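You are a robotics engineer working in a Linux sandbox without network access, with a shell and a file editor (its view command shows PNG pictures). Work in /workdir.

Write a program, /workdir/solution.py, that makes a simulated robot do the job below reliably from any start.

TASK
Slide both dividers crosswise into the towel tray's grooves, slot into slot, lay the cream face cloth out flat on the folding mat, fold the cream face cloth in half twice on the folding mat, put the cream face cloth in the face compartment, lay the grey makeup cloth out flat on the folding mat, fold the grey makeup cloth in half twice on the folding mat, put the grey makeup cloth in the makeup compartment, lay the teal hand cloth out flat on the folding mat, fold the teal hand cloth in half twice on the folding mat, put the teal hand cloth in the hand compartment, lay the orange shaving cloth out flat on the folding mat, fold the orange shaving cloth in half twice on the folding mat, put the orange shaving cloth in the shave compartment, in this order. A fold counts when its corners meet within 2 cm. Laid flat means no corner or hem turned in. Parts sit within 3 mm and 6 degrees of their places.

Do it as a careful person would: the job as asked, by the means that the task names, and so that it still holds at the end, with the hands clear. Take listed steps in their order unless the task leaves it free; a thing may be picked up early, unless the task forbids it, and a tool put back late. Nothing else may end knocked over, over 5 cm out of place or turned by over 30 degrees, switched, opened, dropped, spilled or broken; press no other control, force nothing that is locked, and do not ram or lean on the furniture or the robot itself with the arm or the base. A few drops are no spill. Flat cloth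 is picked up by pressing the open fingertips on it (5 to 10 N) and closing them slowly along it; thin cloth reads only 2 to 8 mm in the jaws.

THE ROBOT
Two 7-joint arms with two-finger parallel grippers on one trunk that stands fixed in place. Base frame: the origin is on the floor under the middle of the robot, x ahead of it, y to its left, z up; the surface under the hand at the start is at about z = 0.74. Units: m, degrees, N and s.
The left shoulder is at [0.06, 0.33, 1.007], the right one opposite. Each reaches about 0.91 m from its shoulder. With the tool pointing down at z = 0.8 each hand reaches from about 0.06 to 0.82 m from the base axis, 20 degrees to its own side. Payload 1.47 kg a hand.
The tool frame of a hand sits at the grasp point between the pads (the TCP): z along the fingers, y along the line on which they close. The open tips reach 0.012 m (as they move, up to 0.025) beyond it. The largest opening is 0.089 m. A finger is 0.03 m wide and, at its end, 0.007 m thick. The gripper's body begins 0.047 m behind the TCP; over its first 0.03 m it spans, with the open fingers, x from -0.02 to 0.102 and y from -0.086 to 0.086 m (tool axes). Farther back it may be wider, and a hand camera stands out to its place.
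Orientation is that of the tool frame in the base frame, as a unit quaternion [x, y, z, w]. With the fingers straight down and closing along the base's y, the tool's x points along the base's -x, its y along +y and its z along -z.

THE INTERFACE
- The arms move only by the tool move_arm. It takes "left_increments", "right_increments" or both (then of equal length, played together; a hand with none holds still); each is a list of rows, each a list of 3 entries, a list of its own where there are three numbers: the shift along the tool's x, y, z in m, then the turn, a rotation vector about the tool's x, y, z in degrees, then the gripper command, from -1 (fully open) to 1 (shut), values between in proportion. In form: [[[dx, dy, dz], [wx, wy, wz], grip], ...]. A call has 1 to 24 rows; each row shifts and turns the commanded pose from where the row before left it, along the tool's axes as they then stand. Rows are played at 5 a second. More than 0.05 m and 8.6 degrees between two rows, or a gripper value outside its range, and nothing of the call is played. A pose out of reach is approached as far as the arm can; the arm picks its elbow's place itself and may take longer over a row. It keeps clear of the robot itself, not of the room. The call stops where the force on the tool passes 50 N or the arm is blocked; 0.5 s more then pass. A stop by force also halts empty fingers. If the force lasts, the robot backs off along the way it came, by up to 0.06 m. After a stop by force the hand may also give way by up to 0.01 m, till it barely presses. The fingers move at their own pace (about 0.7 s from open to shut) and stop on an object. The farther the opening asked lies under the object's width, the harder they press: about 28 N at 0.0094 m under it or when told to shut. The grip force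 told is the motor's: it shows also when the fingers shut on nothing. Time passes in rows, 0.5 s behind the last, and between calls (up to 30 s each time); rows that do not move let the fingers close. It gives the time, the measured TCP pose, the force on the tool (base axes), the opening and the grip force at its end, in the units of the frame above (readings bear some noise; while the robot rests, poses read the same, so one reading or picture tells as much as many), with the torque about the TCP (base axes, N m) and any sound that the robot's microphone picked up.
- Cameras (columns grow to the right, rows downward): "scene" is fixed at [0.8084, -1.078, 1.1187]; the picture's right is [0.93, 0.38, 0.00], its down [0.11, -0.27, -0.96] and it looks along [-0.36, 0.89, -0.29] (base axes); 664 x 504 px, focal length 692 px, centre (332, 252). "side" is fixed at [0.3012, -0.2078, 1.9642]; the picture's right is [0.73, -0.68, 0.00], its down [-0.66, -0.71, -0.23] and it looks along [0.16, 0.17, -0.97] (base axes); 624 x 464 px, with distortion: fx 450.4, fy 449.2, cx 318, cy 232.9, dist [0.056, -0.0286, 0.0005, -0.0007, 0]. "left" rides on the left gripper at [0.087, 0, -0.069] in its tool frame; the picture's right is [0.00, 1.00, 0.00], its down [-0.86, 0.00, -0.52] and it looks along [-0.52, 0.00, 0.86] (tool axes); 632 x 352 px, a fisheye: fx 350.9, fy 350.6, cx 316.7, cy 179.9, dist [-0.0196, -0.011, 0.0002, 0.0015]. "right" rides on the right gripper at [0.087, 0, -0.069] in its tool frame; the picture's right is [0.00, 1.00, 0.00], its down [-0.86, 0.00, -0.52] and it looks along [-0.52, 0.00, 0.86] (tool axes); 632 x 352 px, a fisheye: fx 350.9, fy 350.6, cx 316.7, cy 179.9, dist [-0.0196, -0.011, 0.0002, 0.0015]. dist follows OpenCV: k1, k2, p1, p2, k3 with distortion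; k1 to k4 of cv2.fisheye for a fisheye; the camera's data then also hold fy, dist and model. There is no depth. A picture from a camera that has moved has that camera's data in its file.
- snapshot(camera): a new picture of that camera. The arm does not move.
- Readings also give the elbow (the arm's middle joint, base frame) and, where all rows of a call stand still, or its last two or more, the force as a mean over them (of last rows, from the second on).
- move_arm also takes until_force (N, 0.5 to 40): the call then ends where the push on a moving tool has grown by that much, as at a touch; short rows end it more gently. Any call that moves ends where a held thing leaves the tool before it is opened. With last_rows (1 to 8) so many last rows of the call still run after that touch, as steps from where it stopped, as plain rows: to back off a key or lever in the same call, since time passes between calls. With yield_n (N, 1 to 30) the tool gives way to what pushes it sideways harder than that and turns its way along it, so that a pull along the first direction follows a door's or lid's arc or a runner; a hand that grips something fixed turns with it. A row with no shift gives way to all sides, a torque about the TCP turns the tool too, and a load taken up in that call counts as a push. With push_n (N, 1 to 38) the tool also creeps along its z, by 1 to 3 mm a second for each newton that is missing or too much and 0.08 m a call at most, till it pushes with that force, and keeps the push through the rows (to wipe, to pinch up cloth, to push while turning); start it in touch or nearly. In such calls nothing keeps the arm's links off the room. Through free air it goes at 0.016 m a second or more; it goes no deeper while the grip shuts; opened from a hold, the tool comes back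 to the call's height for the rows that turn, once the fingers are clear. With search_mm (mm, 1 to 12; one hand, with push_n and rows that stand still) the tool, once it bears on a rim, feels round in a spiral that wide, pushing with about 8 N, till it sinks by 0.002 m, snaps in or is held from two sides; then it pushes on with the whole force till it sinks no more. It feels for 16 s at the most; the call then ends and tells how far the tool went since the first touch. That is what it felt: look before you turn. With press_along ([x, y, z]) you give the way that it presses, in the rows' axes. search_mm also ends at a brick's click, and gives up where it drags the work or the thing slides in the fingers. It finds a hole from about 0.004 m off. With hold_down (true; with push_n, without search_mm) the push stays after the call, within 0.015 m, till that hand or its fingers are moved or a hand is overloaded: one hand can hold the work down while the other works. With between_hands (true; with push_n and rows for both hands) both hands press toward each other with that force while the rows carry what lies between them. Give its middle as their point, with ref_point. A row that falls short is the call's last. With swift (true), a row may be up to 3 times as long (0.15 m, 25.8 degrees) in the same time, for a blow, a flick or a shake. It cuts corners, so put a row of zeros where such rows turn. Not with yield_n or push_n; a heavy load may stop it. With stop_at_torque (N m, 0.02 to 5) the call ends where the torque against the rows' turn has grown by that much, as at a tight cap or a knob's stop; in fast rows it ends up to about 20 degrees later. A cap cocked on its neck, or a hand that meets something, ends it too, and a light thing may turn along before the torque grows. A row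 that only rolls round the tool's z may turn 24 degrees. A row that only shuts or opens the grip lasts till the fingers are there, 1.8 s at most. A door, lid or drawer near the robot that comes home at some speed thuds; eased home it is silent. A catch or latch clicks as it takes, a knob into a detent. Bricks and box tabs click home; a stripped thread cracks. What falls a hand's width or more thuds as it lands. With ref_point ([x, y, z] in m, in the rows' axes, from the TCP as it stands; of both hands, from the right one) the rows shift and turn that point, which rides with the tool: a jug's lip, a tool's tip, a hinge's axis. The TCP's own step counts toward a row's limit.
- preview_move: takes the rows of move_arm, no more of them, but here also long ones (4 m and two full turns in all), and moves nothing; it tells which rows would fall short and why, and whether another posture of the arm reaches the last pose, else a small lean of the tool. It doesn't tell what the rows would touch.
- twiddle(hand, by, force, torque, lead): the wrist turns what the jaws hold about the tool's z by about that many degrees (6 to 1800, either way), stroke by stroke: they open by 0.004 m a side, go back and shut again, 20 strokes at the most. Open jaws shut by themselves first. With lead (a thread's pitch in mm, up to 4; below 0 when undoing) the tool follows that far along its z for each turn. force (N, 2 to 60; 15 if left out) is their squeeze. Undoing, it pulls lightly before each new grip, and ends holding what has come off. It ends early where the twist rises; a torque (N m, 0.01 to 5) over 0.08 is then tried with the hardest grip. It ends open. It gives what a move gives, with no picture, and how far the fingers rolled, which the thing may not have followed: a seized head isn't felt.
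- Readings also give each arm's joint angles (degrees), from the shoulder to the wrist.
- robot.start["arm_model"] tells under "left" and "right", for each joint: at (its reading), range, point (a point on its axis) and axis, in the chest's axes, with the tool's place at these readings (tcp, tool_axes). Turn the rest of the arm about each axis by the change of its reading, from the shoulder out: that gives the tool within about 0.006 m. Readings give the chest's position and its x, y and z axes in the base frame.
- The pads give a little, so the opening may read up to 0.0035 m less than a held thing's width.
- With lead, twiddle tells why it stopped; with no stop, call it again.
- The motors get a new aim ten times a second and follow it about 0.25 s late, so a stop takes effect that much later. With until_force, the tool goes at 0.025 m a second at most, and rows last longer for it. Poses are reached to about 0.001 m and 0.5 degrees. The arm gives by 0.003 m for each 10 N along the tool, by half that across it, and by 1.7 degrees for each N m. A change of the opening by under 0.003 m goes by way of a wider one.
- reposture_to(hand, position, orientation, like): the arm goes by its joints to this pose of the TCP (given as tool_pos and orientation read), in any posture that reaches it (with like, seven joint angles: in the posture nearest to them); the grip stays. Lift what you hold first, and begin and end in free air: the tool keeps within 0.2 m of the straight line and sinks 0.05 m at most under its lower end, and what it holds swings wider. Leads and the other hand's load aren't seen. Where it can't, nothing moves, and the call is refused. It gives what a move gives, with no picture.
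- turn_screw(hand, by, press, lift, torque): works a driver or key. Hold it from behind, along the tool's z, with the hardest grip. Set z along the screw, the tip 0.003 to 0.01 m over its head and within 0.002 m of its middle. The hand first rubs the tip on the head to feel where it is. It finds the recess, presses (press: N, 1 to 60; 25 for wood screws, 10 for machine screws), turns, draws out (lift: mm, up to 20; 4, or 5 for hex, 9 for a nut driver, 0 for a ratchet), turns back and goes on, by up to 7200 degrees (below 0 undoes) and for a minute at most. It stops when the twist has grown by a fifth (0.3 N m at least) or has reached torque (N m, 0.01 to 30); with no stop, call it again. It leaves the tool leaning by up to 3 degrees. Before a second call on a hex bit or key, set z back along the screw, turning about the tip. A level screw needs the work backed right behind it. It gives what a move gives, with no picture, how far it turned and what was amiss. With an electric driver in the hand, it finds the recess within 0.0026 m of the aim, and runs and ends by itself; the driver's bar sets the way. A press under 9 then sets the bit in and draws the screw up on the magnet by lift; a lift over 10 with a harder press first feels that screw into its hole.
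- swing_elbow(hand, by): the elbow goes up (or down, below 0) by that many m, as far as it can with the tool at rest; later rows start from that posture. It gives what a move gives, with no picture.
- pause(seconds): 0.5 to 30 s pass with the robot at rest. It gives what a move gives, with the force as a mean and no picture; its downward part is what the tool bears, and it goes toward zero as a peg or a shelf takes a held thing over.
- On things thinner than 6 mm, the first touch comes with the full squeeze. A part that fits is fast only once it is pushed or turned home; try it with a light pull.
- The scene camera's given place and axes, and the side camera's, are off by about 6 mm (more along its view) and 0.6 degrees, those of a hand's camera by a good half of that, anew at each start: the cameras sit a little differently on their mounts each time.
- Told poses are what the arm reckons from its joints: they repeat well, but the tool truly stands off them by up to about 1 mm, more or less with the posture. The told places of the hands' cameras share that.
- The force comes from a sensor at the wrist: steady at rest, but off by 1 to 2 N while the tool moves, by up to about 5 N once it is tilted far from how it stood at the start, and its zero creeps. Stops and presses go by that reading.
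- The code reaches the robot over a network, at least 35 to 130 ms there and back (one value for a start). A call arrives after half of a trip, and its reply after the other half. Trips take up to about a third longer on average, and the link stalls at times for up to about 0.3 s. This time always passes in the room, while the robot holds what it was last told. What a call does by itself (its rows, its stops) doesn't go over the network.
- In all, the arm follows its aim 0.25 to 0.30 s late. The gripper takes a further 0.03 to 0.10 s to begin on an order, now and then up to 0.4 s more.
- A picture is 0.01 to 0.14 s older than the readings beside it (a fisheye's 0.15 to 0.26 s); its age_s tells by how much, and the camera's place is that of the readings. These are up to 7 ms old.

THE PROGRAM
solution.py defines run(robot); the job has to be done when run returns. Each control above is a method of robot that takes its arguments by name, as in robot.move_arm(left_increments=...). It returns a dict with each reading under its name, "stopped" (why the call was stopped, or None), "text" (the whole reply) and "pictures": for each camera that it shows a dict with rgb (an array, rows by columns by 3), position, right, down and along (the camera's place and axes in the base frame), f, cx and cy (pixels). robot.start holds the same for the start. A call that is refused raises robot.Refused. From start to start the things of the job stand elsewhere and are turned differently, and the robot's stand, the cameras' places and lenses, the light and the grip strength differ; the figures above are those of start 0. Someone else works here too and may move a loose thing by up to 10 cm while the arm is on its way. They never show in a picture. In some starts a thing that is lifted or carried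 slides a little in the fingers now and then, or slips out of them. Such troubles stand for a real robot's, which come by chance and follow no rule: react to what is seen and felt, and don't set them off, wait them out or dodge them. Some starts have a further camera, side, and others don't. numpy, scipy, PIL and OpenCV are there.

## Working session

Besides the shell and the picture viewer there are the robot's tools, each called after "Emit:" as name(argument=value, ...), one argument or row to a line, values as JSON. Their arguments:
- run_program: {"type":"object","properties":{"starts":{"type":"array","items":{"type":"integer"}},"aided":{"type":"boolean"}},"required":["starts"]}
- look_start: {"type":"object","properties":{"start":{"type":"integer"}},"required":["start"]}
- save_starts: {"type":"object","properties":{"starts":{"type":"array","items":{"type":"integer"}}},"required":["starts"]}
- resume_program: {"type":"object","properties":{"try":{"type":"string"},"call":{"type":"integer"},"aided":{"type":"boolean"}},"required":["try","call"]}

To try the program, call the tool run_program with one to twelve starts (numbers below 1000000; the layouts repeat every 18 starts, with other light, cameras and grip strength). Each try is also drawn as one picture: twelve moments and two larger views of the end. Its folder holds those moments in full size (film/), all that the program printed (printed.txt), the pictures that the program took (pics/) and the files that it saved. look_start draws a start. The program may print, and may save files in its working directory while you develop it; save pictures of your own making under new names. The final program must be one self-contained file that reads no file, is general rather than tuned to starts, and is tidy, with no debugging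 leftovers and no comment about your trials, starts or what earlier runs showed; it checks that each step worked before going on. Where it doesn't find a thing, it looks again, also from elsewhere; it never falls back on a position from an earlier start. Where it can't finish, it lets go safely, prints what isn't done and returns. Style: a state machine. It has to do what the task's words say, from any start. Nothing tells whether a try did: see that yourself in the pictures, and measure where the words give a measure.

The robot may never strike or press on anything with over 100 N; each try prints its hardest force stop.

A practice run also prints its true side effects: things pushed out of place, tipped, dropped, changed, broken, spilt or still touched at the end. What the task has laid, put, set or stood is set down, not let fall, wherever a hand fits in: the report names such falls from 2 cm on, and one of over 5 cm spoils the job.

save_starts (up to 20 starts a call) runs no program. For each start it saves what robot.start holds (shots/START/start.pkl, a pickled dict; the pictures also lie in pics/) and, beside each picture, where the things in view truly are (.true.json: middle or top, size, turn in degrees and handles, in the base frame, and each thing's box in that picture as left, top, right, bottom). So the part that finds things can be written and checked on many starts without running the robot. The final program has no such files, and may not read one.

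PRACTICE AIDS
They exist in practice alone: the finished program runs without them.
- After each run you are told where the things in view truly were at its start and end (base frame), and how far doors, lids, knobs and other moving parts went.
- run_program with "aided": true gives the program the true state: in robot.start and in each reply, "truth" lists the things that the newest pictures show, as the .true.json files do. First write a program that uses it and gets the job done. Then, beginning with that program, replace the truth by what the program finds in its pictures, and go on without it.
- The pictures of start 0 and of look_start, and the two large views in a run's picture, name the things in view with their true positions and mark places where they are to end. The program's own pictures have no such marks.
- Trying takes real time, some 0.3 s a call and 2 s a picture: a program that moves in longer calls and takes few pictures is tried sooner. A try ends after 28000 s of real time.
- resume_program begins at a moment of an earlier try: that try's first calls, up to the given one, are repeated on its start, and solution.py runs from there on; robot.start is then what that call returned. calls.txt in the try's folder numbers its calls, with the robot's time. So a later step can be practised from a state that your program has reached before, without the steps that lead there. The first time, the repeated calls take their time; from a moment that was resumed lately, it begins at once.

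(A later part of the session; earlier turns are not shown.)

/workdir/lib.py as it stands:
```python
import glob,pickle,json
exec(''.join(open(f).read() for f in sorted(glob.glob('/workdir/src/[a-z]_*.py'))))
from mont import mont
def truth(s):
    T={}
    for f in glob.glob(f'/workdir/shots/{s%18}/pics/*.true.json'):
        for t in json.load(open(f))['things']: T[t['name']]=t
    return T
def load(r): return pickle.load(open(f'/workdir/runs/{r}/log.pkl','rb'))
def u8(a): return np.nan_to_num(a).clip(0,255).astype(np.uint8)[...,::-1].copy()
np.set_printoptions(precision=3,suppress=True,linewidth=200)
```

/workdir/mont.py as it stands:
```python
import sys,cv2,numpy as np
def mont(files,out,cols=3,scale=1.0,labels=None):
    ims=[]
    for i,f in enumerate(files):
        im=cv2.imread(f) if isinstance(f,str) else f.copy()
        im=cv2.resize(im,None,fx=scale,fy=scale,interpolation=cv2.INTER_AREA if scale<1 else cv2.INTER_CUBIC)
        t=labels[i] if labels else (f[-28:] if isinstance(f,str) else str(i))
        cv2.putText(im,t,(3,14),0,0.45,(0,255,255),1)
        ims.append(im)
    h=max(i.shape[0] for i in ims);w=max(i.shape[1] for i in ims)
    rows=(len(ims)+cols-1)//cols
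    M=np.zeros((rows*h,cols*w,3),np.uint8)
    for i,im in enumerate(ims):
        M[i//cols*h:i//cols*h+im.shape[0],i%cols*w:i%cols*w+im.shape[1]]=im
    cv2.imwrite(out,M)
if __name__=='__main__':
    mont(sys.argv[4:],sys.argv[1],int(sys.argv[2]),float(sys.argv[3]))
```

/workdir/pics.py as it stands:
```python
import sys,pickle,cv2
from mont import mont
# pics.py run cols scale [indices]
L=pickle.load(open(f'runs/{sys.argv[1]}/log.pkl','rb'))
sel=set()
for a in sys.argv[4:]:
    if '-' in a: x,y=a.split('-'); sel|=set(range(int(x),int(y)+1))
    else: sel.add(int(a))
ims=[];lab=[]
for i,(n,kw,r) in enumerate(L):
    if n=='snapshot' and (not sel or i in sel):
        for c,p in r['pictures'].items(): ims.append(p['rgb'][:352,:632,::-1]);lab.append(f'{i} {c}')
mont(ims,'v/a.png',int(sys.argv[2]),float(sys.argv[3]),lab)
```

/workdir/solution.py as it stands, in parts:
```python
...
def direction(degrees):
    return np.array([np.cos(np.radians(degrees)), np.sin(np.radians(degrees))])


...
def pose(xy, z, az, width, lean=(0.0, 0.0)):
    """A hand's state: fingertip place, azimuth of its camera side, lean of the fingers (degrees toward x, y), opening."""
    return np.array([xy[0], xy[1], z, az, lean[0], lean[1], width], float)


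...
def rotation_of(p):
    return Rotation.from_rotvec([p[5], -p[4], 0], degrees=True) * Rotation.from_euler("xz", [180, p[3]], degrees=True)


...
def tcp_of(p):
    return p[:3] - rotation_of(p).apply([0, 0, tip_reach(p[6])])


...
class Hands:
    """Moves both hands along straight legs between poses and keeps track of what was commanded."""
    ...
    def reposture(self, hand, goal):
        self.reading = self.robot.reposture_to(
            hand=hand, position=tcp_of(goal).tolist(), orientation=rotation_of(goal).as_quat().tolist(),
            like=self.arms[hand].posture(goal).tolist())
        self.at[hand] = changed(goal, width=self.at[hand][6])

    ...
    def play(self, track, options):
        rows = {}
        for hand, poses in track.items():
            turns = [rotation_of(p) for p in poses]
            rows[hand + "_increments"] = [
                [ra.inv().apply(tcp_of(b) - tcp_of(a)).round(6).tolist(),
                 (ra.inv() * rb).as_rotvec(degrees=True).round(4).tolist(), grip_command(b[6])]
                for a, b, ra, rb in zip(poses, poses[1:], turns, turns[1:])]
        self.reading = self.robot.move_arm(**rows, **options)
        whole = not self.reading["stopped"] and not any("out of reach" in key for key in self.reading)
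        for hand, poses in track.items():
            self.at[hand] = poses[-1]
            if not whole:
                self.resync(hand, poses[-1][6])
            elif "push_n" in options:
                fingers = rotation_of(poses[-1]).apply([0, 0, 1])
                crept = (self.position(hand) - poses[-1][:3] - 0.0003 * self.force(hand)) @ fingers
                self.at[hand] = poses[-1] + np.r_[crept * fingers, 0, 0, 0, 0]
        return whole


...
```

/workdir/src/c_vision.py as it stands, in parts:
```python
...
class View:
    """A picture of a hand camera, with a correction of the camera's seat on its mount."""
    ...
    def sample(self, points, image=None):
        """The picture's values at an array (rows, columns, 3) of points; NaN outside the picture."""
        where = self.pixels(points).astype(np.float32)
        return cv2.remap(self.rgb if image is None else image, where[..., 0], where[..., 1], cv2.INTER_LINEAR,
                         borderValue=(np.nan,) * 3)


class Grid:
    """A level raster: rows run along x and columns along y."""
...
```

Emit:
run_program(
  starts=[0,3,8,9,10,11],
  aided=true,
)

```text
start 0: the program ran to its end; ended at 127 s after 84 calls; force stops 0; side effects: none; picture: runs/010_start0/film.png
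truly, at the start (base frame, m): short tray divider middle [0.695, -0.37, 0.766], turned -90.0 degrees; long tray divider middle [0.735, -0.37, 0.766], turned -90.0 degrees; cream face cloth middle [0.365, 0.347, 0.758], its own corners [[0.293, 0.293, 0.743], [0.389, 0.271, 0.744], [0.455, 0.288, 0.743], [0.33, 0.472, 0.748]], 40% lying open; folding mat top [0.415, 0.05, 0.743], turned -90.0 degrees; face compartment top [0.389, -0.255, 0.745], turned -90.0 degrees; grey makeup cloth middle [0.69, 0.414, 0.76], its own corners [[0.758, 0.331, 0.743], [0.731, 0.436, 0.743], [0.71, 0.511, 0.746], [0.582, 0.347, 0.749]], 35% lying open; makeup compartment top [0.389, -0.426, 0.745], turned -90.0 degrees; teal hand cloth middle [0.663, 0.178, 0.758], its own corners [[0.659, 0.261, 0.747], [0.713, 0.177, 0.743], [0.532, 0.115, 0.747], [0.755, 0.107, 0.745]], 39% lying open; hand compartment top [0.57, -0.255, 0.745], turned -90.0 degrees; orange shaving cloth middle [0.646, -0.061, 0.759], its own corners [[0.585, 0.019, 0.743], [0.601, -0.076, 0.743], [0.6, -0.151, 0.745], [0.772, -0.018, 0.749]], 39% lying open; shave compartment top [0.57, -0.426, 0.745], turned -90.0 degrees; bamboo towel tray middle [0.48, -0.34, 0.76], turned -90.0 degrees
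truly, at the end (base frame, m): short tray divider middle [0.48, -0.341, 0.767], turned -90.0 degrees; long tray divider middle [0.48, -0.34, 0.767], turned 0.0 degrees; cream face cloth middle [0.365, 0.347, 0.758], its own corners [[0.293, 0.293, 0.743], [0.389, 0.271, 0.744], [0.455, 0.288, 0.743], [0.33, 0.472, 0.748]], 40% lying open; folding mat top [0.415, 0.05, 0.743], turned -90.0 degrees; face compartment top [0.389, -0.255, 0.745], turned -90.0 degrees; grey makeup cloth middle [0.69, 0.414, 0.76], its own corners [[0.758, 0.331, 0.743], [0.731, 0.436, 0.743], [0.71, 0.511, 0.746], [0.582, 0.347, 0.749]], 35% lying open; makeup compartment top [0.389, -0.426, 0.745], turned -90.0 degrees; teal hand cloth middle [0.663, 0.178, 0.758], its own corners [[0.659, 0.261, 0.747], [0.713, 0.177, 0.743], [0.532, 0.115, 0.747], [0.755, 0.107, 0.745]], 39% lying open; hand compartment top [0.57, -0.255, 0.745], turned -90.0 degrees; orange shaving cloth middle [0.646, -0.061, 0.759], its own corners [[0.585, 0.019, 0.743], [0.601, -0.076, 0.743], [0.6, -0.151, 0.745], [0.772, -0.018, 0.749]], 39% lying open; shave compartment top [0.57, -0.426, 0.745], turned -90.0 degrees; bamboo towel tray middle [0.479, -0.34, 0.76], turned -90.0 degrees
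wall 162 began 15:25:29

start 3: the program ran to its end; ended at 115 s after 80 calls; force stops 0; side effects: none; picture: runs/010_start3/film.png
truly, at the start (base frame, m): short tray divider middle [0.645, -0.42, 0.766], turned -90.0 degrees; long tray divider middle [0.685, -0.42, 0.766], turned -90.0 degrees; cream face cloth middle [0.333, 0.323, 0.76], its own corners [[0.261, 0.267, 0.743], [0.354, 0.254, 0.744], [0.418, 0.27, 0.743], [0.292, 0.444, 0.748]], 37% lying open; folding mat top [0.365, 0.0, 0.743], turned -90.0 degrees; face compartment top [0.339, -0.305, 0.745], turned -90.0 degrees; grey makeup cloth middle [0.664, 0.337, 0.76], its own corners [[0.716, 0.264, 0.743], [0.734, 0.365, 0.744], [0.717, 0.422, 0.743], [0.546, 0.297, 0.748]], 36% lying open; makeup compartment top [0.339, -0.476, 0.745], turned -90.0 degrees; teal hand cloth middle [0.641, 0.128, 0.759], its own corners [[0.639, 0.209, 0.75], [0.695, 0.124, 0.743], [0.509, 0.09, 0.747], [0.723, 0.044, 0.746]], 37% lying open; hand compartment top [0.52, -0.305, 0.745], turned -90.0 degrees; orange shaving cloth middle [0.596, -0.111, 0.759], its own corners [[0.535, -0.031, 0.743], [0.551, -0.126, 0.743], [0.55, -0.201, 0.745], [0.722, -0.068, 0.749]], 39% lying open; shave compartment top [0.52, -0.476, 0.745], turned -90.0 degrees; bamboo towel tray middle [0.43, -0.39, 0.76], turned -90.0 degrees
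truly, at the end (base frame, m): short tray divider middle [0.431, -0.391, 0.767], turned -90.0 degrees; long tray divider middle [0.432, -0.391, 0.79], turned 0.0 degrees; cream face cloth middle [0.333, 0.323, 0.76], its own corners [[0.261, 0.267, 0.743], [0.354, 0.254, 0.744], [0.418, 0.27, 0.743], [0.292, 0.444, 0.748]], 37% lying open; folding mat top [0.365, 0.0, 0.743], turned -90.0 degrees; face compartment top [0.34, -0.304, 0.745], turned -90.0 degrees; grey makeup cloth middle [0.664, 0.337, 0.76], its own corners [[0.716, 0.264, 0.743], [0.734, 0.365, 0.744], [0.717, 0.422, 0.743], [0.546, 0.297, 0.748]], 36% lying open; makeup compartment top [0.34, -0.475, 0.745], turned -90.0 degrees; teal hand cloth middle [0.641, 0.128, 0.759], its own corners [[0.639, 0.209, 0.75], [0.695, 0.124, 0.743], [0.509, 0.09, 0.747], [0.723, 0.044, 0.746]], 37% lying open; hand compartment top [0.521, -0.304, 0.745], turned -90.0 degrees; orange shaving cloth middle [0.596, -0.111, 0.759], its own corners [[0.535, -0.031, 0.743], [0.551, -0.126, 0.743], [0.55, -0.201, 0.745], [0.722, -0.068, 0.749]], 39% lying open; shave compartment top [0.521, -0.475, 0.745], turned -90.0 degrees; bamboo towel tray middle [0.431, -0.39, 0.76], turned -90.0 degrees
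wall 152 began 15:25:37

start 8: the program ran to its end; ended at 121 s after 84 calls; force stops 0; side effects: none; picture: runs/010_start8/film.png
truly, at the start (base frame, m): short tray divider middle [0.745, -0.37, 0.766], turned -90.0 degrees; long tray divider middle [0.785, -0.37, 0.766], turned -90.0 degrees; cream face cloth middle [0.424, 0.329, 0.76], its own corners [[0.344, 0.283, 0.743], [0.433, 0.289, 0.743], [0.507, 0.273, 0.743], [0.39, 0.455, 0.749]], 38% lying open; folding mat top [0.465, 0.05, 0.743], turned -90.0 degrees; face compartment top [0.439, -0.255, 0.745], turned -90.0 degrees; grey makeup cloth middle [0.754, 0.41, 0.76], its own corners [[0.81, 0.337, 0.743], [0.792, 0.43, 0.742], [0.795, 0.499, 0.746], [0.633, 0.362, 0.749]], 37% lying open; makeup compartment top [0.439, -0.426, 0.745], turned -90.0 degrees; teal hand cloth middle [0.738, 0.182, 0.764], its own corners [[0.815, 0.28, 0.745], [0.811, 0.2, 0.743], [0.629, 0.15, 0.743], [0.691, 0.246, 0.743]], 26% lying open; hand compartment top [0.62, -0.255, 0.745], turned -90.0 degrees; orange shaving cloth middle [0.696, -0.061, 0.759], its own corners [[0.635, 0.019, 0.743], [0.651, -0.076, 0.743], [0.65, -0.151, 0.745], [0.822, -0.018, 0.749]], 39% lying open; shave compartment top [0.62, -0.426, 0.745], turned -90.0 degrees; bamboo towel tray middle [0.53, -0.34, 0.76], turned -90.0 degrees
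truly, at the end (base frame, m): short tray divider middle [0.532, -0.34, 0.767], turned -90.0 degrees; long tray divider middle [0.531, -0.34, 0.786], turned 0.0 degrees; cream face cloth middle [0.424, 0.329, 0.76], its own corners [[0.344, 0.283, 0.743], [0.433, 0.289, 0.743], [0.507, 0.273, 0.743], [0.39, 0.455, 0.749]], 38% lying open; folding mat top [0.465, 0.05, 0.743], turned -90.0 degrees; face compartment top [0.441, -0.255, 0.745], turned -90.0 degrees; grey makeup cloth middle [0.754, 0.41, 0.76], its own corners [[0.81, 0.337, 0.743], [0.792, 0.43, 0.742], [0.795, 0.499, 0.746], [0.633, 0.362, 0.749]], 37% lying open; makeup compartment top [0.441, -0.426, 0.745], turned -90.0 degrees; teal hand cloth middle [0.738, 0.182, 0.764], its own corners [[0.815, 0.28, 0.745], [0.811, 0.2, 0.743], [0.629, 0.15, 0.743], [0.691, 0.246, 0.743]], 26% lying open; hand compartment top [0.622, -0.255, 0.745], turned -90.0 degrees; orange shaving cloth middle [0.696, -0.061, 0.759], its own corners [[0.635, 0.019, 0.743], [0.651, -0.076, 0.743], [0.65, -0.151, 0.745], [0.822, -0.018, 0.749]], 39% lying open; shave compartment top [0.622, -0.426, 0.745], turned -90.0 degrees; bamboo towel tray middle [0.531, -0.34, 0.76], turned -90.0 degrees
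wall 167 began 15:25:33

start 9: the program ran to its end; ended at 105 s after 80 calls; force stops 0; side effects: none; picture: runs/010_start9/film.png
truly, at the start (base frame, m): short tray divider middle [0.695, -0.27, 0.766], turned -90.0 degrees; long tray divider middle [0.735, -0.27, 0.766], turned -90.0 degrees; cream face cloth middle [0.369, 0.462, 0.76], its own corners [[0.299, 0.405, 0.743], [0.392, 0.389, 0.744], [0.458, 0.413, 0.743], [0.321, 0.581, 0.747]], 37% lying open; folding mat top [0.415, 0.15, 0.743], turned -90.0 degrees; face compartment top [0.389, -0.155, 0.745], turned -90.0 degrees; grey makeup cloth middle [0.67, 0.499, 0.76], its own corners [[0.735, 0.417, 0.743], [0.708, 0.519, 0.743], [0.696, 0.594, 0.745], [0.547, 0.455, 0.749]], 35% lying open; makeup compartment top [0.389, -0.326, 0.745], turned -90.0 degrees; teal hand cloth middle [0.693, 0.275, 0.767], its own corners [[0.703, 0.355, 0.744], [0.749, 0.265, 0.743], [0.568, 0.242, 0.744], [0.679, 0.318, 0.791]], 24% lying open; hand compartment top [0.57, -0.155, 0.745], turned -90.0 degrees; orange shaving cloth middle [0.646, 0.039, 0.759], its own corners [[0.585, 0.119, 0.743], [0.601, 0.024, 0.743], [0.6, -0.051, 0.745], [0.772, 0.082, 0.749]], 39% lying open; shave compartment top [0.57, -0.326, 0.745], turned -90.0 degrees; bamboo towel tray middle [0.48, -0.24, 0.76], turned -90.0 degrees
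truly, at the end (base frame, m): short tray divider middle [0.48, -0.24, 0.785], turned -90.0 degrees; long tray divider middle [0.48, -0.239, 0.799], turned 0.0 degrees; cream face cloth middle [0.369, 0.462, 0.76], its own corners [[0.299, 0.405, 0.743], [0.392, 0.389, 0.744], [0.458, 0.413, 0.743], [0.321, 0.581, 0.747]], 37% lying open; folding mat top [0.415, 0.15, 0.743], turned -90.0 degrees; face compartment top [0.39, -0.149, 0.745], turned -90.0 degrees; grey makeup cloth middle [0.67, 0.499, 0.76], its own corners [[0.735, 0.417, 0.743], [0.708, 0.519, 0.743], [0.696, 0.594, 0.745], [0.547, 0.455, 0.749]], 35% lying open; makeup compartment top [0.39, -0.32, 0.745], turned -90.0 degrees; teal hand cloth middle [0.693, 0.275, 0.767], its own corners [[0.703, 0.355, 0.744], [0.749, 0.265, 0.743], [0.568, 0.242, 0.744], [0.679, 0.318, 0.791]], 24% lying open; hand compartment top [0.571, -0.149, 0.745], turned -90.0 degrees; orange shaving cloth middle [0.646, 0.039, 0.759], its own corners [[0.585, 0.119, 0.743], [0.601, 0.024, 0.743], [0.6, -0.051, 0.745], [0.772, 0.082, 0.749]], 39% lying open; shave compartment top [0.571, -0.32, 0.745], turned -90.0 degrees; bamboo towel tray middle [0.48, -0.235, 0.76], turned -90.0 degrees
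wall 136 began 15:25:36

start 10: the program ran to its end; ended at 121 s after 84 calls; force stops 0; side effects: none; picture: runs/010_start10/film.png
truly, at the start (base frame, m): short tray divider middle [0.695, -0.47, 0.766], turned -90.0 degrees; long tray divider middle [0.735, -0.47, 0.766], turned -90.0 degrees; cream face cloth middle [0.39, 0.271, 0.76], its own corners [[0.324, 0.208, 0.745], [0.406, 0.234, 0.743], [0.486, 0.24, 0.744], [0.332, 0.389, 0.75]], 36% lying open; folding mat top [0.415, -0.05, 0.743], turned -90.0 degrees; face compartment top [0.389, -0.355, 0.745], turned -90.0 degrees; grey makeup cloth middle [0.688, 0.335, 0.759], its own corners [[0.761, 0.271, 0.743], [0.722, 0.358, 0.742], [0.709, 0.426, 0.747], [0.578, 0.26, 0.748]], 36% lying open; makeup compartment top [0.389, -0.526, 0.745], turned -90.0 degrees; teal hand cloth middle [0.686, 0.085, 0.759], its own corners [[0.694, 0.181, 0.758], [0.75, 0.092, 0.743], [0.549, 0.059, 0.747], [0.768, 0.001, 0.746]], 39% lying open; hand compartment top [0.57, -0.355, 0.745], turned -90.0 degrees; orange shaving cloth middle [0.649, -0.137, 0.759], its own corners [[0.595, -0.063, 0.743], [0.577, -0.164, 0.744], [0.587, -0.221, 0.743], [0.771, -0.101, 0.748]], 38% lying open; shave compartment top [0.57, -0.526, 0.745], turned -90.0 degrees; bamboo towel tray middle [0.48, -0.44, 0.76], turned -90.0 degrees
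truly, at the end (base frame, m): short tray divider middle [0.48, -0.441, 0.767], turned -90.0 degrees; long tray divider middle [0.48, -0.441, 0.767], turned 0.0 degrees; cream face cloth middle [0.39, 0.271, 0.76], its own corners [[0.324, 0.208, 0.745], [0.406, 0.234, 0.743], [0.486, 0.24, 0.744], [0.332, 0.389, 0.75]], 36% lying open; folding mat top [0.415, -0.05, 0.743], turned -90.0 degrees; face compartment top [0.389, -0.355, 0.745], turned -90.0 degrees; grey makeup cloth middle [0.688, 0.335, 0.759], its own corners [[0.761, 0.271, 0.743], [0.722, 0.358, 0.742], [0.709, 0.426, 0.747], [0.578, 0.26, 0.748]], 36% lying open; makeup compartment top [0.389, -0.526, 0.745], turned -90.0 degrees; teal hand cloth middle [0.686, 0.085, 0.759], its own corners [[0.694, 0.181, 0.758], [0.75, 0.092, 0.743], [0.549, 0.059, 0.747], [0.768, 0.001, 0.746]], 39% lying open; hand compartment top [0.57, -0.355, 0.745], turned -90.0 degrees; orange shaving cloth middle [0.649, -0.137, 0.759], its own corners [[0.595, -0.063, 0.743], [0.577, -0.164, 0.744], [0.587, -0.221, 0.743], [0.771, -0.101, 0.748]], 38% lying open; shave compartment top [0.57, -0.526, 0.745], turned -90.0 degrees; bamboo towel tray middle [0.48, -0.44, 0.76], turned -90.0 degrees
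wall 165 began 15:25:36

start 11: the program ran to its end; ended at 109 s after 80 calls; force stops 0; side effects: none; picture: runs/010_start11/film.png
truly, at the start (base frame, m): short tray divider middle [0.645, -0.27, 0.766], turned -90.0 degrees; long tray divider middle [0.685, -0.27, 0.766], turned -90.0 degrees; cream face cloth middle [0.336, 0.432, 0.759], its own corners [[0.27, 0.365, 0.743], [0.356, 0.397, 0.742], [0.433, 0.41, 0.745], [0.274, 0.548, 0.75]], 36% lying open; folding mat top [0.365, 0.15, 0.743], turned -90.0 degrees; face compartment top [0.34, -0.155, 0.745], turned -90.0 degrees; grey makeup cloth middle [0.648, 0.498, 0.76], its own corners [[0.701, 0.423, 0.743], [0.687, 0.515, 0.743], [0.69, 0.585, 0.748], [0.531, 0.451, 0.749]], 37% lying open; makeup compartment top [0.34, -0.325, 0.745], turned -90.0 degrees; teal hand cloth middle [0.633, 0.289, 0.762], its own corners [[0.635, 0.364, 0.746], [0.694, 0.279, 0.743], [0.502, 0.245, 0.749], [0.71, 0.31, 0.77]], 25% lying open; hand compartment top [0.521, -0.155, 0.745], turned -90.0 degrees; orange shaving cloth middle [0.596, 0.04, 0.759], its own corners [[0.535, 0.119, 0.743], [0.551, 0.024, 0.743], [0.55, -0.051, 0.745], [0.722, 0.082, 0.749]], 39% lying open; shave compartment top [0.521, -0.325, 0.745], turned -90.0 degrees; bamboo towel tray middle [0.43, -0.24, 0.76], turned -90.0 degrees
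truly, at the end (base frame, m): short tray divider middle [0.43, -0.242, 0.785], turned -90.0 degrees; long tray divider middle [0.43, -0.24, 0.802], turned 0.0 degrees; cream face cloth middle [0.336, 0.432, 0.759], its own corners [[0.27, 0.365, 0.743], [0.356, 0.397, 0.742], [0.433, 0.41, 0.745], [0.274, 0.548, 0.75]], 36% lying open; folding mat top [0.365, 0.15, 0.743], turned -90.0 degrees; face compartment top [0.341, -0.149, 0.745], turned -90.0 degrees; grey makeup cloth middle [0.648, 0.498, 0.76], its own corners [[0.701, 0.423, 0.743], [0.687, 0.515, 0.743], [0.69, 0.585, 0.748], [0.531, 0.451, 0.749]], 37% lying open; makeup compartment top [0.34, -0.32, 0.745], turned -90.0 degrees; teal hand cloth middle [0.633, 0.289, 0.762], its own corners [[0.635, 0.364, 0.746], [0.694, 0.279, 0.743], [0.502, 0.245, 0.749], [0.71, 0.31, 0.77]], 25% lying open; hand compartment top [0.522, -0.149, 0.745], turned -90.0 degrees; orange shaving cloth middle [0.596, 0.04, 0.759], its own corners [[0.535, 0.119, 0.743], [0.551, 0.024, 0.743], [0.55, -0.051, 0.745], [0.722, 0.082, 0.749]], 39% lying open; shave compartment top [0.521, -0.32, 0.745], turned -90.0 degrees; bamboo towel tray middle [0.431, -0.234, 0.76], turned -90.0 degrees
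wall 142 began 15:25:34
```

```bash
cd /workdir; for s in 0 9; do grep -E "OFF|TRUTH" runs/010_start$s/trace.txt | cut -c1-150; done; sed -n 24,32p runs/010_start8/trace.txt | cut -c1-150; grep -l reach runs/010*/trace.txt; python3 pics.py 010_start0 3 0.85 3 4 12 19 21 25 27 32 34 35 83 84
```

```text
TRUTH {'name': 'short tray divider', 'centre': [0.48, -0.341, 0.813], 'size': [0.334, 0.005, 0.045], 'yaw': -90.0, 'tilt': 0, 'foot_top_z': [0.791, 0.
OFF short 0 10 [ 0.0104 -0.0002] 0.7686 [0.4 0.  0.8] [-0.19, 0.02, -0.07] [0.49, -0.34, 0.767] 0 -90.0
OFF short 0 -3 [-0.0035 -0.0006] 0.8036 [-0.2 -0.6  1. ] [-0.05, 0.02, -0.03] [0.477, -0.341, 0.803] 0 -90.0
OFF short -2 0 [-0.      0.0031] 0.7861 [-0.1 -0.5  0.8] [-0.07, 0.02, -0.04] [0.48, -0.337, 0.785] 6 -90.0
OFF short 0 -2 [-0.0017 -0.0006] 0.7862 [ 0.5 -0.6  0.8] [0.22, 0.0, 0.0] [0.478, -0.34, 0.785] 6 -90.0
OFF short -1 0 [0.0003 0.0009] 0.7861 [0.  0.1 0. ] [-0.05, 0.01, -0.01] [0.48, -0.339, 0.785] 6 -90.0
OFF short 0 -1 [-0.0008  0.0002] 0.7859 [-0.1 -0.2  0.5] [0.06, 0.02, 0.01] [0.479, -0.339, 0.785] 6 -90.0
OFF short 0 0 [0.     0.0004] 0.7858 [-0.1  0.2  0.7] [-0.16, 0.02, -0.02] [0.48, -0.339, 0.785] 6 -90.0
TRUTH {'name': 'long tray divider', 'centre': [0.479, -0.34, 0.813], 'size': [0.354, 0.005, 0.045], 'yaw': 0.0, 'tilt': 0, 'foot_top_z': [0.79, 0.836]
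OFF long 0 10 [-0.0004  0.0099] 0.8099 [ 0.2 -0.3  0.4] [0.05, 0.01, -0.01] [0.48, -0.33, 0.808] 0 0.0
OFF long 0 -3 [-0.0003 -0.0031] 0.8041 [-0.1 -0.2  0.6] [0.04, 0.25, 0.0] [0.48, -0.343, 0.803] 0 0.0
OFF long -2 0 [-0.0016 -0.0005] 0.769 [ 0.2 -0.2 -0.2] [0.04, 0.02, 0.01] [0.479, -0.34, 0.768] 0 0.0
OFF long 0 -2 [-0.0004 -0.0019] 0.7947 [ 0.9  0.  -1.1] [0.02, 0.01, 0.03] [0.479, -0.342, 0.792] 4 0.0
OFF long -1 0 [-0.0006 -0.0001] 0.7684 [-0.2 -0.3  0.4] [0.06, -0.09, 0.06] [0.479, -0.34, 0.768] 0 0.0
OFF long 0 -1 [ 0.0003 -0.0007] 0.7684 [-0.2 -0.1  1.5] [0.03, 0.2, 0.0] [0.48, -0.341, 0.768] 0 0.0
OFF long 0 0 [ 0.0001 -0.0007] 0.7683 [ 0.5 -0.3  0.3] [0.06, 0.15, 0.01] [0.48, -0.34, 0.768] 0 0.0
TRUTH {'name': 'short tray divider', 'centre': [0.479, -0.242, 0.812], 'size': [0.334, 0.005, 0.045], 'yaw': -90.0, 'tilt': 0, 'foot_top_z': [0.79, 0.
OFF short 3 0 [ 0.0002 -0.0034] 0.7865 [-0.3 -0.3  0.8] [-0.15, -0.05, 0.0] [0.48, -0.245, 0.785] 6 -90.0
OFF short 0 4 [ 0.0044 -0.0009] 0.787 [-0.2 -1.1  1. ] [0.03, -0.01, -0.04] [0.484, -0.242, 0.786] 6 -90.0
OFF short 0 2.5 [0.0023 0.0005] 0.7864 [-0.5 -0.9  0.9] [-0.18, -0.02, -0.04] [0.482, -0.241, 0.785] 6 -90.0
OFF short 1.5 0 [ 0.0002 -0.0014] 0.7866 [-0.4  0.2  0.4] [-0.04, -0.04, -0.06] [0.48, -0.243, 0.785] 6 -90.0
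OFF short 0 1.5 [ 0.0013 -0.0004] 0.7864 [-0.2 -0.2  0.8] [0.14, -0.03, 0.01] [0.481, -0.242, 0.785] 6 -90.0
OFF short 0 0 [-0.0001  0.0001] 0.7865 [-0.5 -0.8  0.5] [0.18, -0.07, -0.01] [0.48, -0.241, 0.785] 6 -90.0
TRUTH {'name': 'long tray divider', 'centre': [0.48, -0.24, 0.814], 'size': [0.354, 0.005, 0.045], 'yaw': 0.0, 'tilt': 0, 'foot_top_z': [0.791, 0.836]
OFF long 3 0 [0.003  0.0005] 0.8075 [-0.4  0.2  0.3] [-0.07, -0.03, 0.02] [0.483, -0.239, 0.807] 1 0.0
OFF long 0 4 [0.0003 0.004 ] 0.8072 [ 0.   0.4 -0.2] [-0.06, 0.0, -0.01] [0.48, -0.236, 0.806] 0 0.0
OFF long 0 2.5 [-0.0005  0.0022] 0.8034 [-0.2  0.1  0.5] [-0.04, -0.27, -0.02] [0.48, -0.238, 0.803] 0 0.0
OFF long 1.5 0 [ 0.0018 -0.0003] 0.8087 [-0.2 -0.2  0.1] [0.04, -0.01, 0.0] [0.482, -0.24, 0.808] 0 0.0
OFF long 0 1.5 [-0.0005  0.0017] 0.8035 [0.4 0.1 1.8] [0.0, 0.29, -0.01] [0.48, -0.238, 0.803] 0 0.0
OFF long 0 0 [ 0.0009 -0.0003] 0.8086 [-0.2  0.1  0.4] [0.02, -0.03, 0.01] [0.481, -0.24, 0.808] 0 0.0
#24 move t=30.6 w=4 r=16 swift=True R[0.7426,-0.325,0.9905] F[-1.2,0.5,0.4] w0.0887 g0.1  
#25 snap t=30.6 w=2 camera=right  
#26 move t=31.8 w=1 r=3 swift=True R[0.7458,-0.3677,0.8583] F[0.1,0.9,1.5] w0.0296 g0.0  
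#27 snap t=31.8 w=1 camera=right  
#28 move t=35.0 w=2 r=13 until_force=5 R[0.7446,-0.3702,0.7915] F[0.9,-0.2,-0.1] w0.0296 g0.2  
#29 snap t=35.0 w=1 camera=right  
#30 move t=36.5 w=2 r=2 R[0.7449,-0.3698,0.793] F[0.2,0.2,1.8] w0.0048 g26.8  
#31 move t=38.2 w=2 r=6 R[0.7444,-0.3695,0.8837] F[0.2,0.3,-0.7] w0.0048 g26.9  
#32 snap t=38.2 w=1 camera=right  
```

View /workdir/v/a.png

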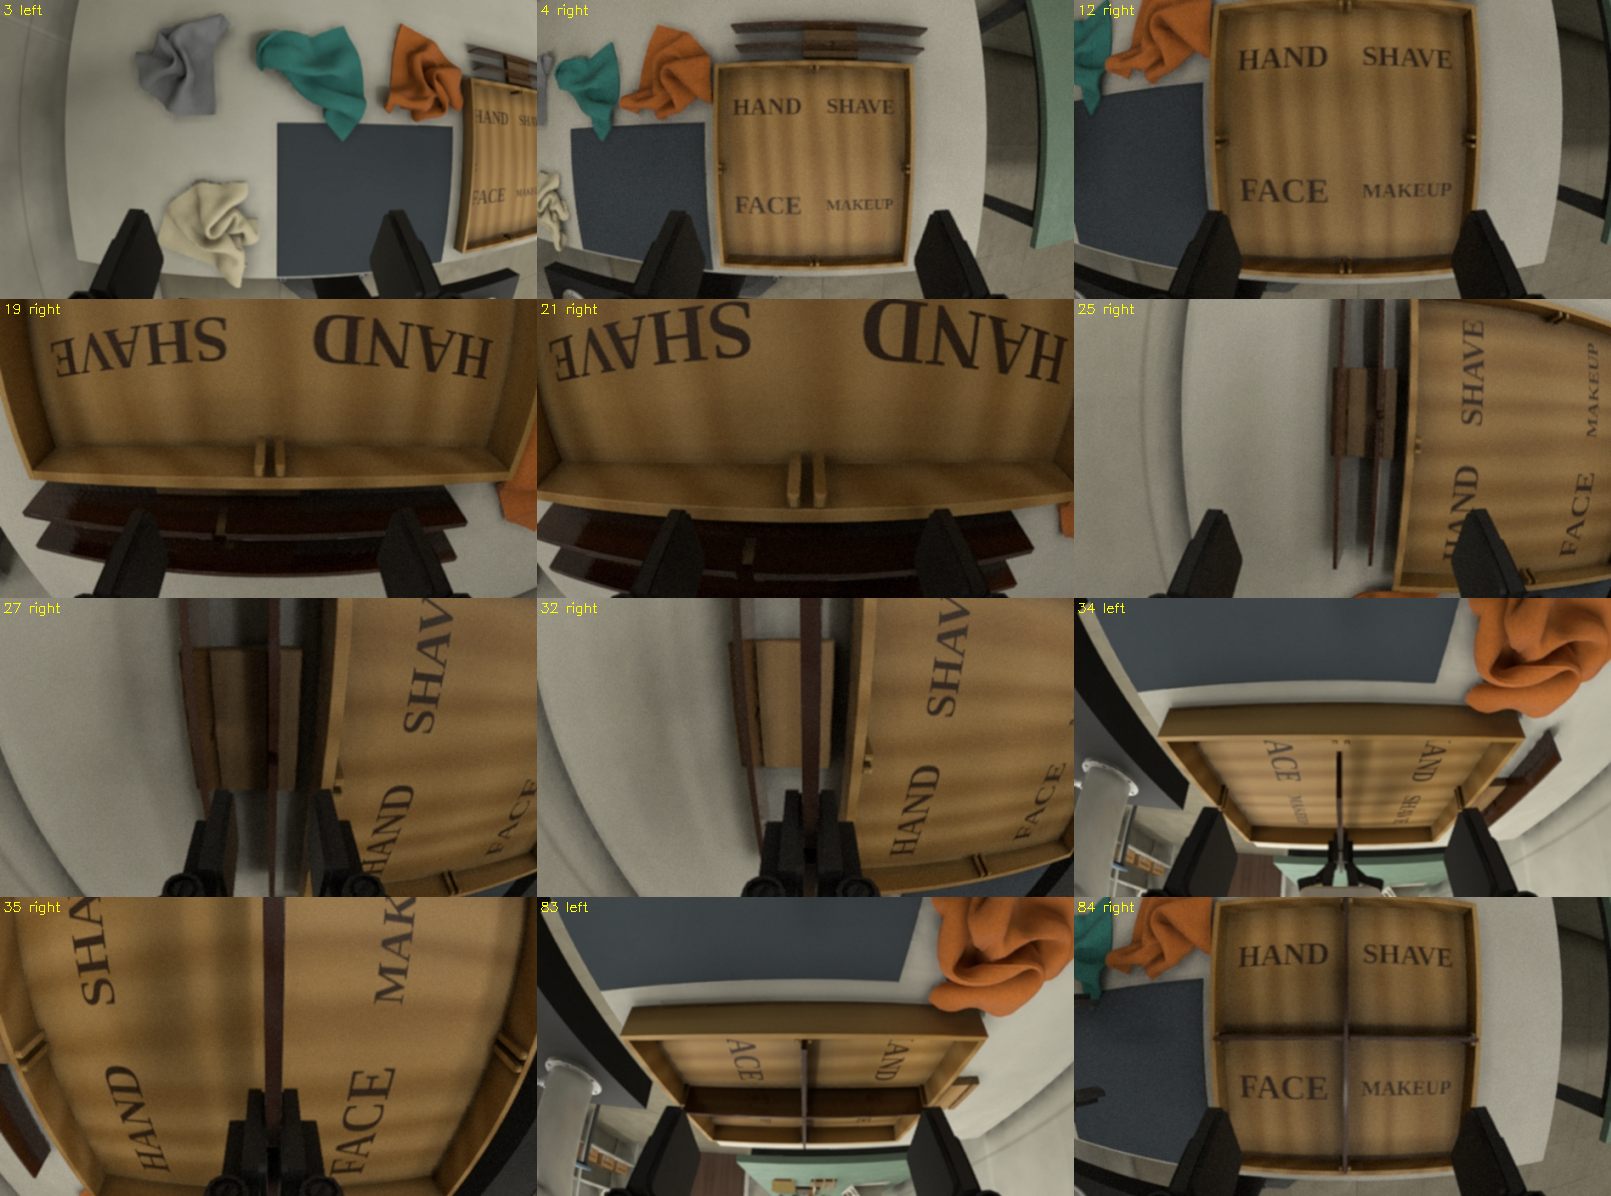

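```bash
cd /workdir
for s in 3 8; do grep -E "OFF long" runs/010_start$s/trace.txt | cut -c1-150 | tail -4; done
cat > t2.py <<'E'
from lib import *
L=load('010_start0'); P=lambda i: list(L[i][2]['pictures'].values())[0]
ims=[]
def wall(v,x,y0):
    y,z=np.meshgrid(y0+np.arange(-150,150)*1e-4*1.5,0.795-np.arange(360)*1.5e-4)
    return v.sample(np.dstack([np.full_like(y,x),y,z]))
def tick(a):
    a=u8(a)
    for k in range(-4,5): cv2.line(a,(int(150+k*100/3),0),(int(150+k*100/3),25),(0,255,0),1)
    for k in range(11): cv2.line(a,(0,int(k*100/3)),(10,int(k*100/3)),(0,255,0),1)
    return a
ims.append(tick(wall(View(P(21)),0.48+0.172,-0.34)*1.6)); ims.append(tick(wall(View(P(19)),0.6925,-0.37)*4))
ims.append(tick(View(P(21)).sample(Grid([0.48+0.178,-0.34],np.array([0.027,0.0225]),0.777,1.5e-4).points)*1.6))
ims.append(tick(View(P(27)).sample(Grid([0.695,-0.37],np.array([0.027,0.0225]),0.789,1.5e-4).points)*3))
ims.append(tick(View(P(12)).sample(Grid([0.48+0.17,-0.34],np.array([0.027,0.0225]),0.78,1.5e-4).points)*1.6))
mont(ims,'v/a.png',5,1)
E
python3 t2.py
```

```text
OFF long 0 2.5 [-0.0009  0.0024] 0.7884 [-0.2  0.6 -0.8] [-0.09, -0.02, 0.01] [0.431, -0.388, 0.789] 5 0.0
OFF long 1.5 0 [0.0009 0.0009] 0.7893 [-0.5  1.1  0.5] [-0.01, -0.03, -0.14] [0.433, -0.39, 0.79] 5 0.0
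OFF long 0 1.5 [0.0002 0.0012] 0.7891 [-0.6  0.7  0.6] [0.0, -0.08, -0.14] [0.432, -0.39, 0.79] 5 0.0
OFF long 0 0 [0. 0.] 0.7893 [-0.4  0.8  0.5] [-0.01, -0.05, -0.15] [0.432, -0.391, 0.79] 5 0.0
OFF long 0 -2 [-0.0002 -0.0018] 0.7907 [0.7 0.9 0.2] [-0.01, 0.09, 0.19] [0.531, -0.341, 0.789] 5 0.0
OFF long -1 0 [-0.0001 -0.0002] 0.7676 [-0.6  0.1  0.4] [-0.03, -0.22, 0.05] [0.531, -0.34, 0.768] 0 0.0
OFF long 0 -1 [ 0.     -0.0009] 0.7672 [-0.5  0.1  2.8] [-0.01, -0.17, -0.08] [0.531, -0.34, 0.767] 0 0.0
OFF long 0 0 [-0.0006  0.0001] 0.7883 [ 0.2  0.2 -0.6] [-0.02, 0.03, 0.0] [0.53, -0.339, 0.791] 4 0.0
```

View /workdir/v/a.png

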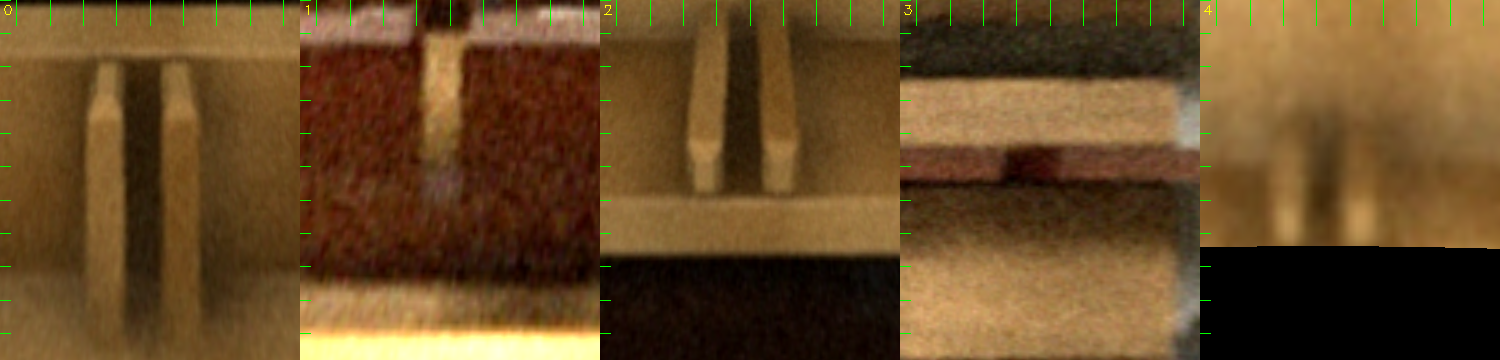

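```bash
cd /workdir
cat > t3.py <<'E'
from lib import *
for s in (0,9):
    L=load(f'010_start{s}'); m=np.array(truth(s)['folding mat']['top'])
    for i,(n,kw,r) in enumerate(L[:36]):
        if n!='snapshot': continue
        v=View(r['pictures'][kw['camera']]); out=[]
        for c,z in (([0.12,0.24],.74),([0.1,-0.68],.74),([0.4,-0.45],.74),([-0.05,-0.1],.743),([0.03,-0.33],.745),([0.28,-0.52],.789)):
            a=v.sample(Grid(m[:2]+c,0.015 if z<.78 else 0.001,z).points).reshape(-1,3)
            if np.isnan(a).any(): out.append('-'.center(17)); continue
            l=np.log(np.median(a,0)+4); out.append('%.2f %5.2f %5.2f '%(l.mean(),l[0]-l[1],(l[0]+l[1])/2-l[2]))
        print(s,'%2d'%i,kw['camera'][0],'|'.join(out))
E
python3 t3.py
```

```text
0  3 l 5.07  0.02  0.11 |        -        |5.11  0.02  0.11 |4.21 -0.09 -0.08 |4.77  0.23  0.57 |        -        
0  4 r 4.99  0.03  0.12 |5.08  0.03  0.12 |        -        |3.41  0.02  0.17 |4.68  0.24  0.60 |3.90  0.19  0.28 
0  6 l         -        |        -        |        -        |4.25 -0.08 -0.08 |        -        |        -        
0  7 r 4.70  0.04  0.15 |        -        |        -        |3.99 -0.07 -0.07 |        -        |        -        
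0 10 r         -        |        -        |4.98  0.03  0.12 |        -        |4.56  0.26  0.64 |3.82  0.25  0.31 
0 12 r         -        |5.02  0.03  0.12 |        -        |4.03 -0.08 -0.08 |4.51  0.26  0.64 |        -        
0 14 r         -        |        -        |4.90  0.03  0.12 |        -        |4.53  0.25  0.62 |3.16  0.05  0.09 
0 16 r         -        |5.08  0.03  0.12 |        -        |4.07 -0.08 -0.07 |4.49  0.26  0.67 |3.79  0.19  0.28 
0 17 l         -        |        -        |        -        |4.32 -0.08 -0.08 |        -        |        -        
0 19 r         -        |        -        |4.85  0.04  0.14 |        -        |        -        |3.84  0.24  0.24 
0 21 r         -        |        -        |        -        |        -        |        -        |3.89  0.22  0.24 
0 25 r         -        |        -        |4.95  0.03  0.13 |        -        |4.52  0.25  0.64 |3.62  0.20  0.37 
0 27 r         -        |        -        |4.76  0.04  0.15 |        -        |4.36  0.27  0.72 |        -        
0 29 r         -        |        -        |4.85  0.03  0.15 |        -        |        -        |        -        
0 32 r         -        |        -        |4.74  0.04  0.16 |        -        |4.47  0.27  0.69 |        -        
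0 34 l         -        |3.92  0.38  1.04 |3.88  0.41  0.63 |        -        |4.79  0.22  0.51 |3.66  0.05  0.14 
0 35 r         -        |        -        |        -        |        -        |4.43  0.28  0.74 |        -        
9  3 l 4.97  0.01  0.10 |        -        |5.12  0.01  0.09 |4.24 -0.09 -0.09 |4.74  0.22  0.57 |4.33  0.10  0.18 
9  4 r         -        |5.06 -0.01  0.07 |        -        |4.14 -0.12 -0.12 |4.63  0.23  0.58 |3.85  0.20  0.26 
9  6 l         -        |        -        |        -        |4.17 -0.10 -0.10 |        -        |        -        
9  7 r 4.81  0.00  0.10 |        -        |        -        |4.15 -0.12 -0.13 |        -        |        -        
9 10 r         -        |        -        |5.06 -0.00  0.07 |        -        |4.62  0.22  0.58 |3.05  0.50  0.73 
9 12 r         -        |5.16 -0.01  0.07 |        -        |4.13 -0.12 -0.13 |4.57  0.23  0.59 |        -        
9 14 r         -        |        -        |5.08 -0.00  0.07 |        -        |4.70  0.21  0.55 |3.90  0.14  0.19 
9 16 r         -        |5.13 -0.01  0.07 |        -        |4.18 -0.12 -0.14 |4.65  0.22  0.58 |3.46  0.37  0.42 
9 17 l         -        |        -        |        -        |4.29 -0.09 -0.10 |        -        |        -        
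9 19 r         -        |        -        |5.00 -0.00  0.08 |        -        |        -        |3.86  0.23  0.25 
9 21 r         -        |        -        |        -        |        -        |        -        |3.64  0.19  0.25 
9 25 r         -        |        -        |5.00 -0.00  0.07 |        -        |4.58  0.22  0.58 |4.54  0.02  0.09 
9 27 r         -        |        -        |4.86  0.01  0.10 |        -        |4.61  0.23  0.63 |        -        
9 29 r         -        |        -        |4.97 -0.00  0.09 |        -        |        -        |        -        
9 32 r         -        |        -        |4.79  0.00  0.10 |        -        |4.59  0.23  0.63 |        -        
9 34 l         -        |3.75  0.38  1.02 |4.24  0.22  0.32 |        -        |4.66  0.23  0.52 |3.48  0.07  0.11 
9 35 r         -        |        -        |        -        |        -        |4.57  0.23  0.66 |        -        
```

```bash
cd /workdir
grep -h "out of reach" runs/005_start0/trace.txt | sed 's/.*{//' 
cat > src/p7.py <<'E'
def run(robot):
    H=Hands(robot)
    H.reposture('right',pose([0.40,-0.45],1.0,-90,0.03)); H.reposture('left',pose([0.45,0.2],0.85,90,0.03))
    def prev(G):
        rows={}
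        for h,b in G.items():
            a=H.at[h]; ra,rb=rotation_of(a),rotation_of(b)
            rows[h+'_increments']=[[ra.inv().apply(tcp_of(b)-tcp_of(a)).tolist(),(ra.inv()*rb).as_rotvec(degrees=True).tolist(),0.5]]
        return robot.preview_move(**rows)['text']
    print(prev({'left':pose([0.4,0.2],0.75,90,0.03)})); ok=prev({'left':pose([0.4,0.2],0.75,90,0.03)})
    sh=H.arms['left'].shoulder; d=direction(-20)
    for z in (0.75,0.88,1.0):
        for lean in (-20,-10,0,10,20,30):
            good=[]; why=''
            for r in np.arange(0.12,0.44,0.02):
                t=prev({'left':pose(sh+r*d,z,90,0.03,d*lean)})
                if 'short by' not in t: good.append(round(float(r),2))
                else: why=t
            print(z,lean,good[:2],why[:130])
E
cat src/[a-z]_*.py src/p7.py > solution.py
```

```text
'left hand out of reach, approached as far as the arm can': 'row 11 (row 11: joint 3, 7 at its end (1 is at the shoulder); short by 0.01 m and 1.0 degrees)'}
```

Emit:
run_program(
  starts=[11],
  aided=true,
)

```text
start 11: the program ran to its end; ended at 44 s after 292 calls; force stops 0; side effects: none; picture: runs/011_start11/film.png
truly, at the start (base frame, m): short tray divider middle [0.645, -0.27, 0.766], turned -90.0 degrees; long tray divider middle [0.685, -0.27, 0.766], turned -90.0 degrees; cream face cloth middle [0.336, 0.432, 0.759], its own corners [[0.27, 0.365, 0.743], [0.356, 0.397, 0.742], [0.433, 0.41, 0.745], [0.274, 0.548, 0.75]], 36% lying open; folding mat top [0.365, 0.15, 0.743], turned -90.0 degrees; face compartment top [0.34, -0.155, 0.745], turned -90.0 degrees; grey makeup cloth middle [0.648, 0.498, 0.76], its own corners [[0.701, 0.423, 0.743], [0.687, 0.515, 0.743], [0.69, 0.585, 0.748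], [0.531, 0.451, 0.749]], 37% lying open; makeup compartment top [0.34, -0.325, 0.745], turned -90.0 degrees; teal hand cloth middle [0.633, 0.289, 0.762], its own corners [[0.635, 0.364, 0.746], [0.694, 0.279, 0.743], [0.502, 0.245, 0.749], [0.71, 0.31, 0.77]], 25% lying open; hand compartment top [0.521, -0.155, 0.745], turned -90.0 degrees; orange shaving cloth middle [0.596, 0.04, 0.759], its own corners [[0.535, 0.119, 0.743], [0.551, 0.024, 0.743], [0.55, -0.051, 0.745], [0.722, 0.082, 0.749]], 39% lying open; shave compartment top [0.521, -0.325, 0.745], turned -90.0 degrees; bamboo towel tray middle [0.43, -0.24, 0.76], turned -90.0 degrees
truly, at the end (base frame, m): short tray divider middle [0.645, -0.27, 0.766], turned -90.0 degrees; long tray divider middle [0.685, -0.27, 0.766], turned -90.0 degrees; cream face cloth middle [0.336, 0.432, 0.759], its own corners [[0.27, 0.365, 0.743], [0.356, 0.397, 0.742], [0.433, 0.41, 0.745], [0.274, 0.548, 0.75]], 36% lying open; folding mat top [0.365, 0.15, 0.743], turned -90.0 degrees; face compartment top [0.34, -0.155, 0.745], turned -90.0 degrees; grey makeup cloth middle [0.648, 0.498, 0.76], its own corners [[0.701, 0.423, 0.743], [0.687, 0.515, 0.743], [0.69, 0.585, 0.748], [0.531, 0.451, 0.749]], 37% lying open; makeup compartment top [0.34, -0.325, 0.745], turned -90.0 degrees; teal hand cloth middle [0.633, 0.289, 0.762], its own corners [[0.635, 0.364, 0.746], [0.694, 0.279, 0.743], [0.502, 0.245, 0.749], [0.71, 0.31, 0.77]], 25% lying open; hand compartment top [0.521, -0.155, 0.745], turned -90.0 degrees; orange shaving cloth middle [0.596, 0.04, 0.759], its own corners [[0.535, 0.119, 0.743], [0.551, 0.024, 0.743], [0.55, -0.051, 0.745], [0.722, 0.082, 0.749]], 39% lying open; shave compartment top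 [0.521, -0.325, 0.745], turned -90.0 degrees; bamboo towel tray middle [0.43, -0.24, 0.76], turned -90.0 degrees
every row is in reach
0.75 -20 [0.14, 0.16] left hand would fall short: row 1 (row 1: the arm would meet the robot's body; short by 0.006 m and 0.0 degrees; no clear posture 
0.75 -10 [0.14, 0.16] left hand would fall short: row 1 (row 1: the arm would meet the robot's body; short by 0.012 m and 0.0 degrees; no clear posture 
0.75 0 [0.18, 0.2] left hand would fall short: row 1 (row 1: joint 4 at its end (1 is at the shoulder); short by 0.017 m and 0.0 degrees; another pos
0.75 10 [0.24, 0.26] left hand would fall short: row 1 (row 1: joint 4 at its end (1 is at the shoulder); short by 0.011 m and 1.0 degrees; another pos
0.75 20 [0.26, 0.28] left hand would fall short: row 1 (row 1: joint 4 at its end (1 is at the shoulder); short by 0.02 m and 2.0 degrees; another post
0.75 30 [0.28, 0.3] left hand would fall short: row 1 (row 1: joint 4, 7 at its end (1 is at the shoulder); short by 0.011 m and 2.0 degrees; another 
0.88 -20 [0.12, 0.14] 
0.88 -10 [0.14, 0.16] left hand would fall short: row 1 (row 1: the arm would meet the robot's body; short by 0.009 m and 0.0 degrees; no clear posture 
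0.88 0 [0.14, 0.16] left hand would fall short: row 1 (row 1: the arm would meet the robot's body; short by 0.021 m and 0.0 degrees; no clear posture 
0.88 10 [0.16, 0.18] left hand would fall short: row 1 (row 1: the arm would meet the robot's body; short by 0.01 m and 0.0 degrees; no clear posture r
0.88 20 [0.18, 0.2] left hand would fall short: row 1 (row 1: joint 2, 4 at its end (1 is at the shoulder); short by 0.018 m and 2.0 degrees; no clear
0.88 30 [0.26, 0.28] left hand would fall short: row 1 (row 1: joint 2, 4 at its end (1 is at the shoulder); short by 0.012 m and 2.0 degrees; another 
1.0 -20 [0.12, 0.14] 
1.0 -10 [0.12, 0.14] 
1.0 0 [0.12, 0.14] 
1.0 10 [0.12, 0.14] 
1.0 20 [0.14, 0.16] left hand would fall short: row 1 (row 1: the arm would meet the robot's body; short by 0.015 m and 1.0 degrees; no clear posture 
1.0 30 [0.16, 0.18] left hand would fall short: row 1 (row 1: the arm would meet the robot's body; short by 0.03 m and 3.0 degrees; no clear posture r
```

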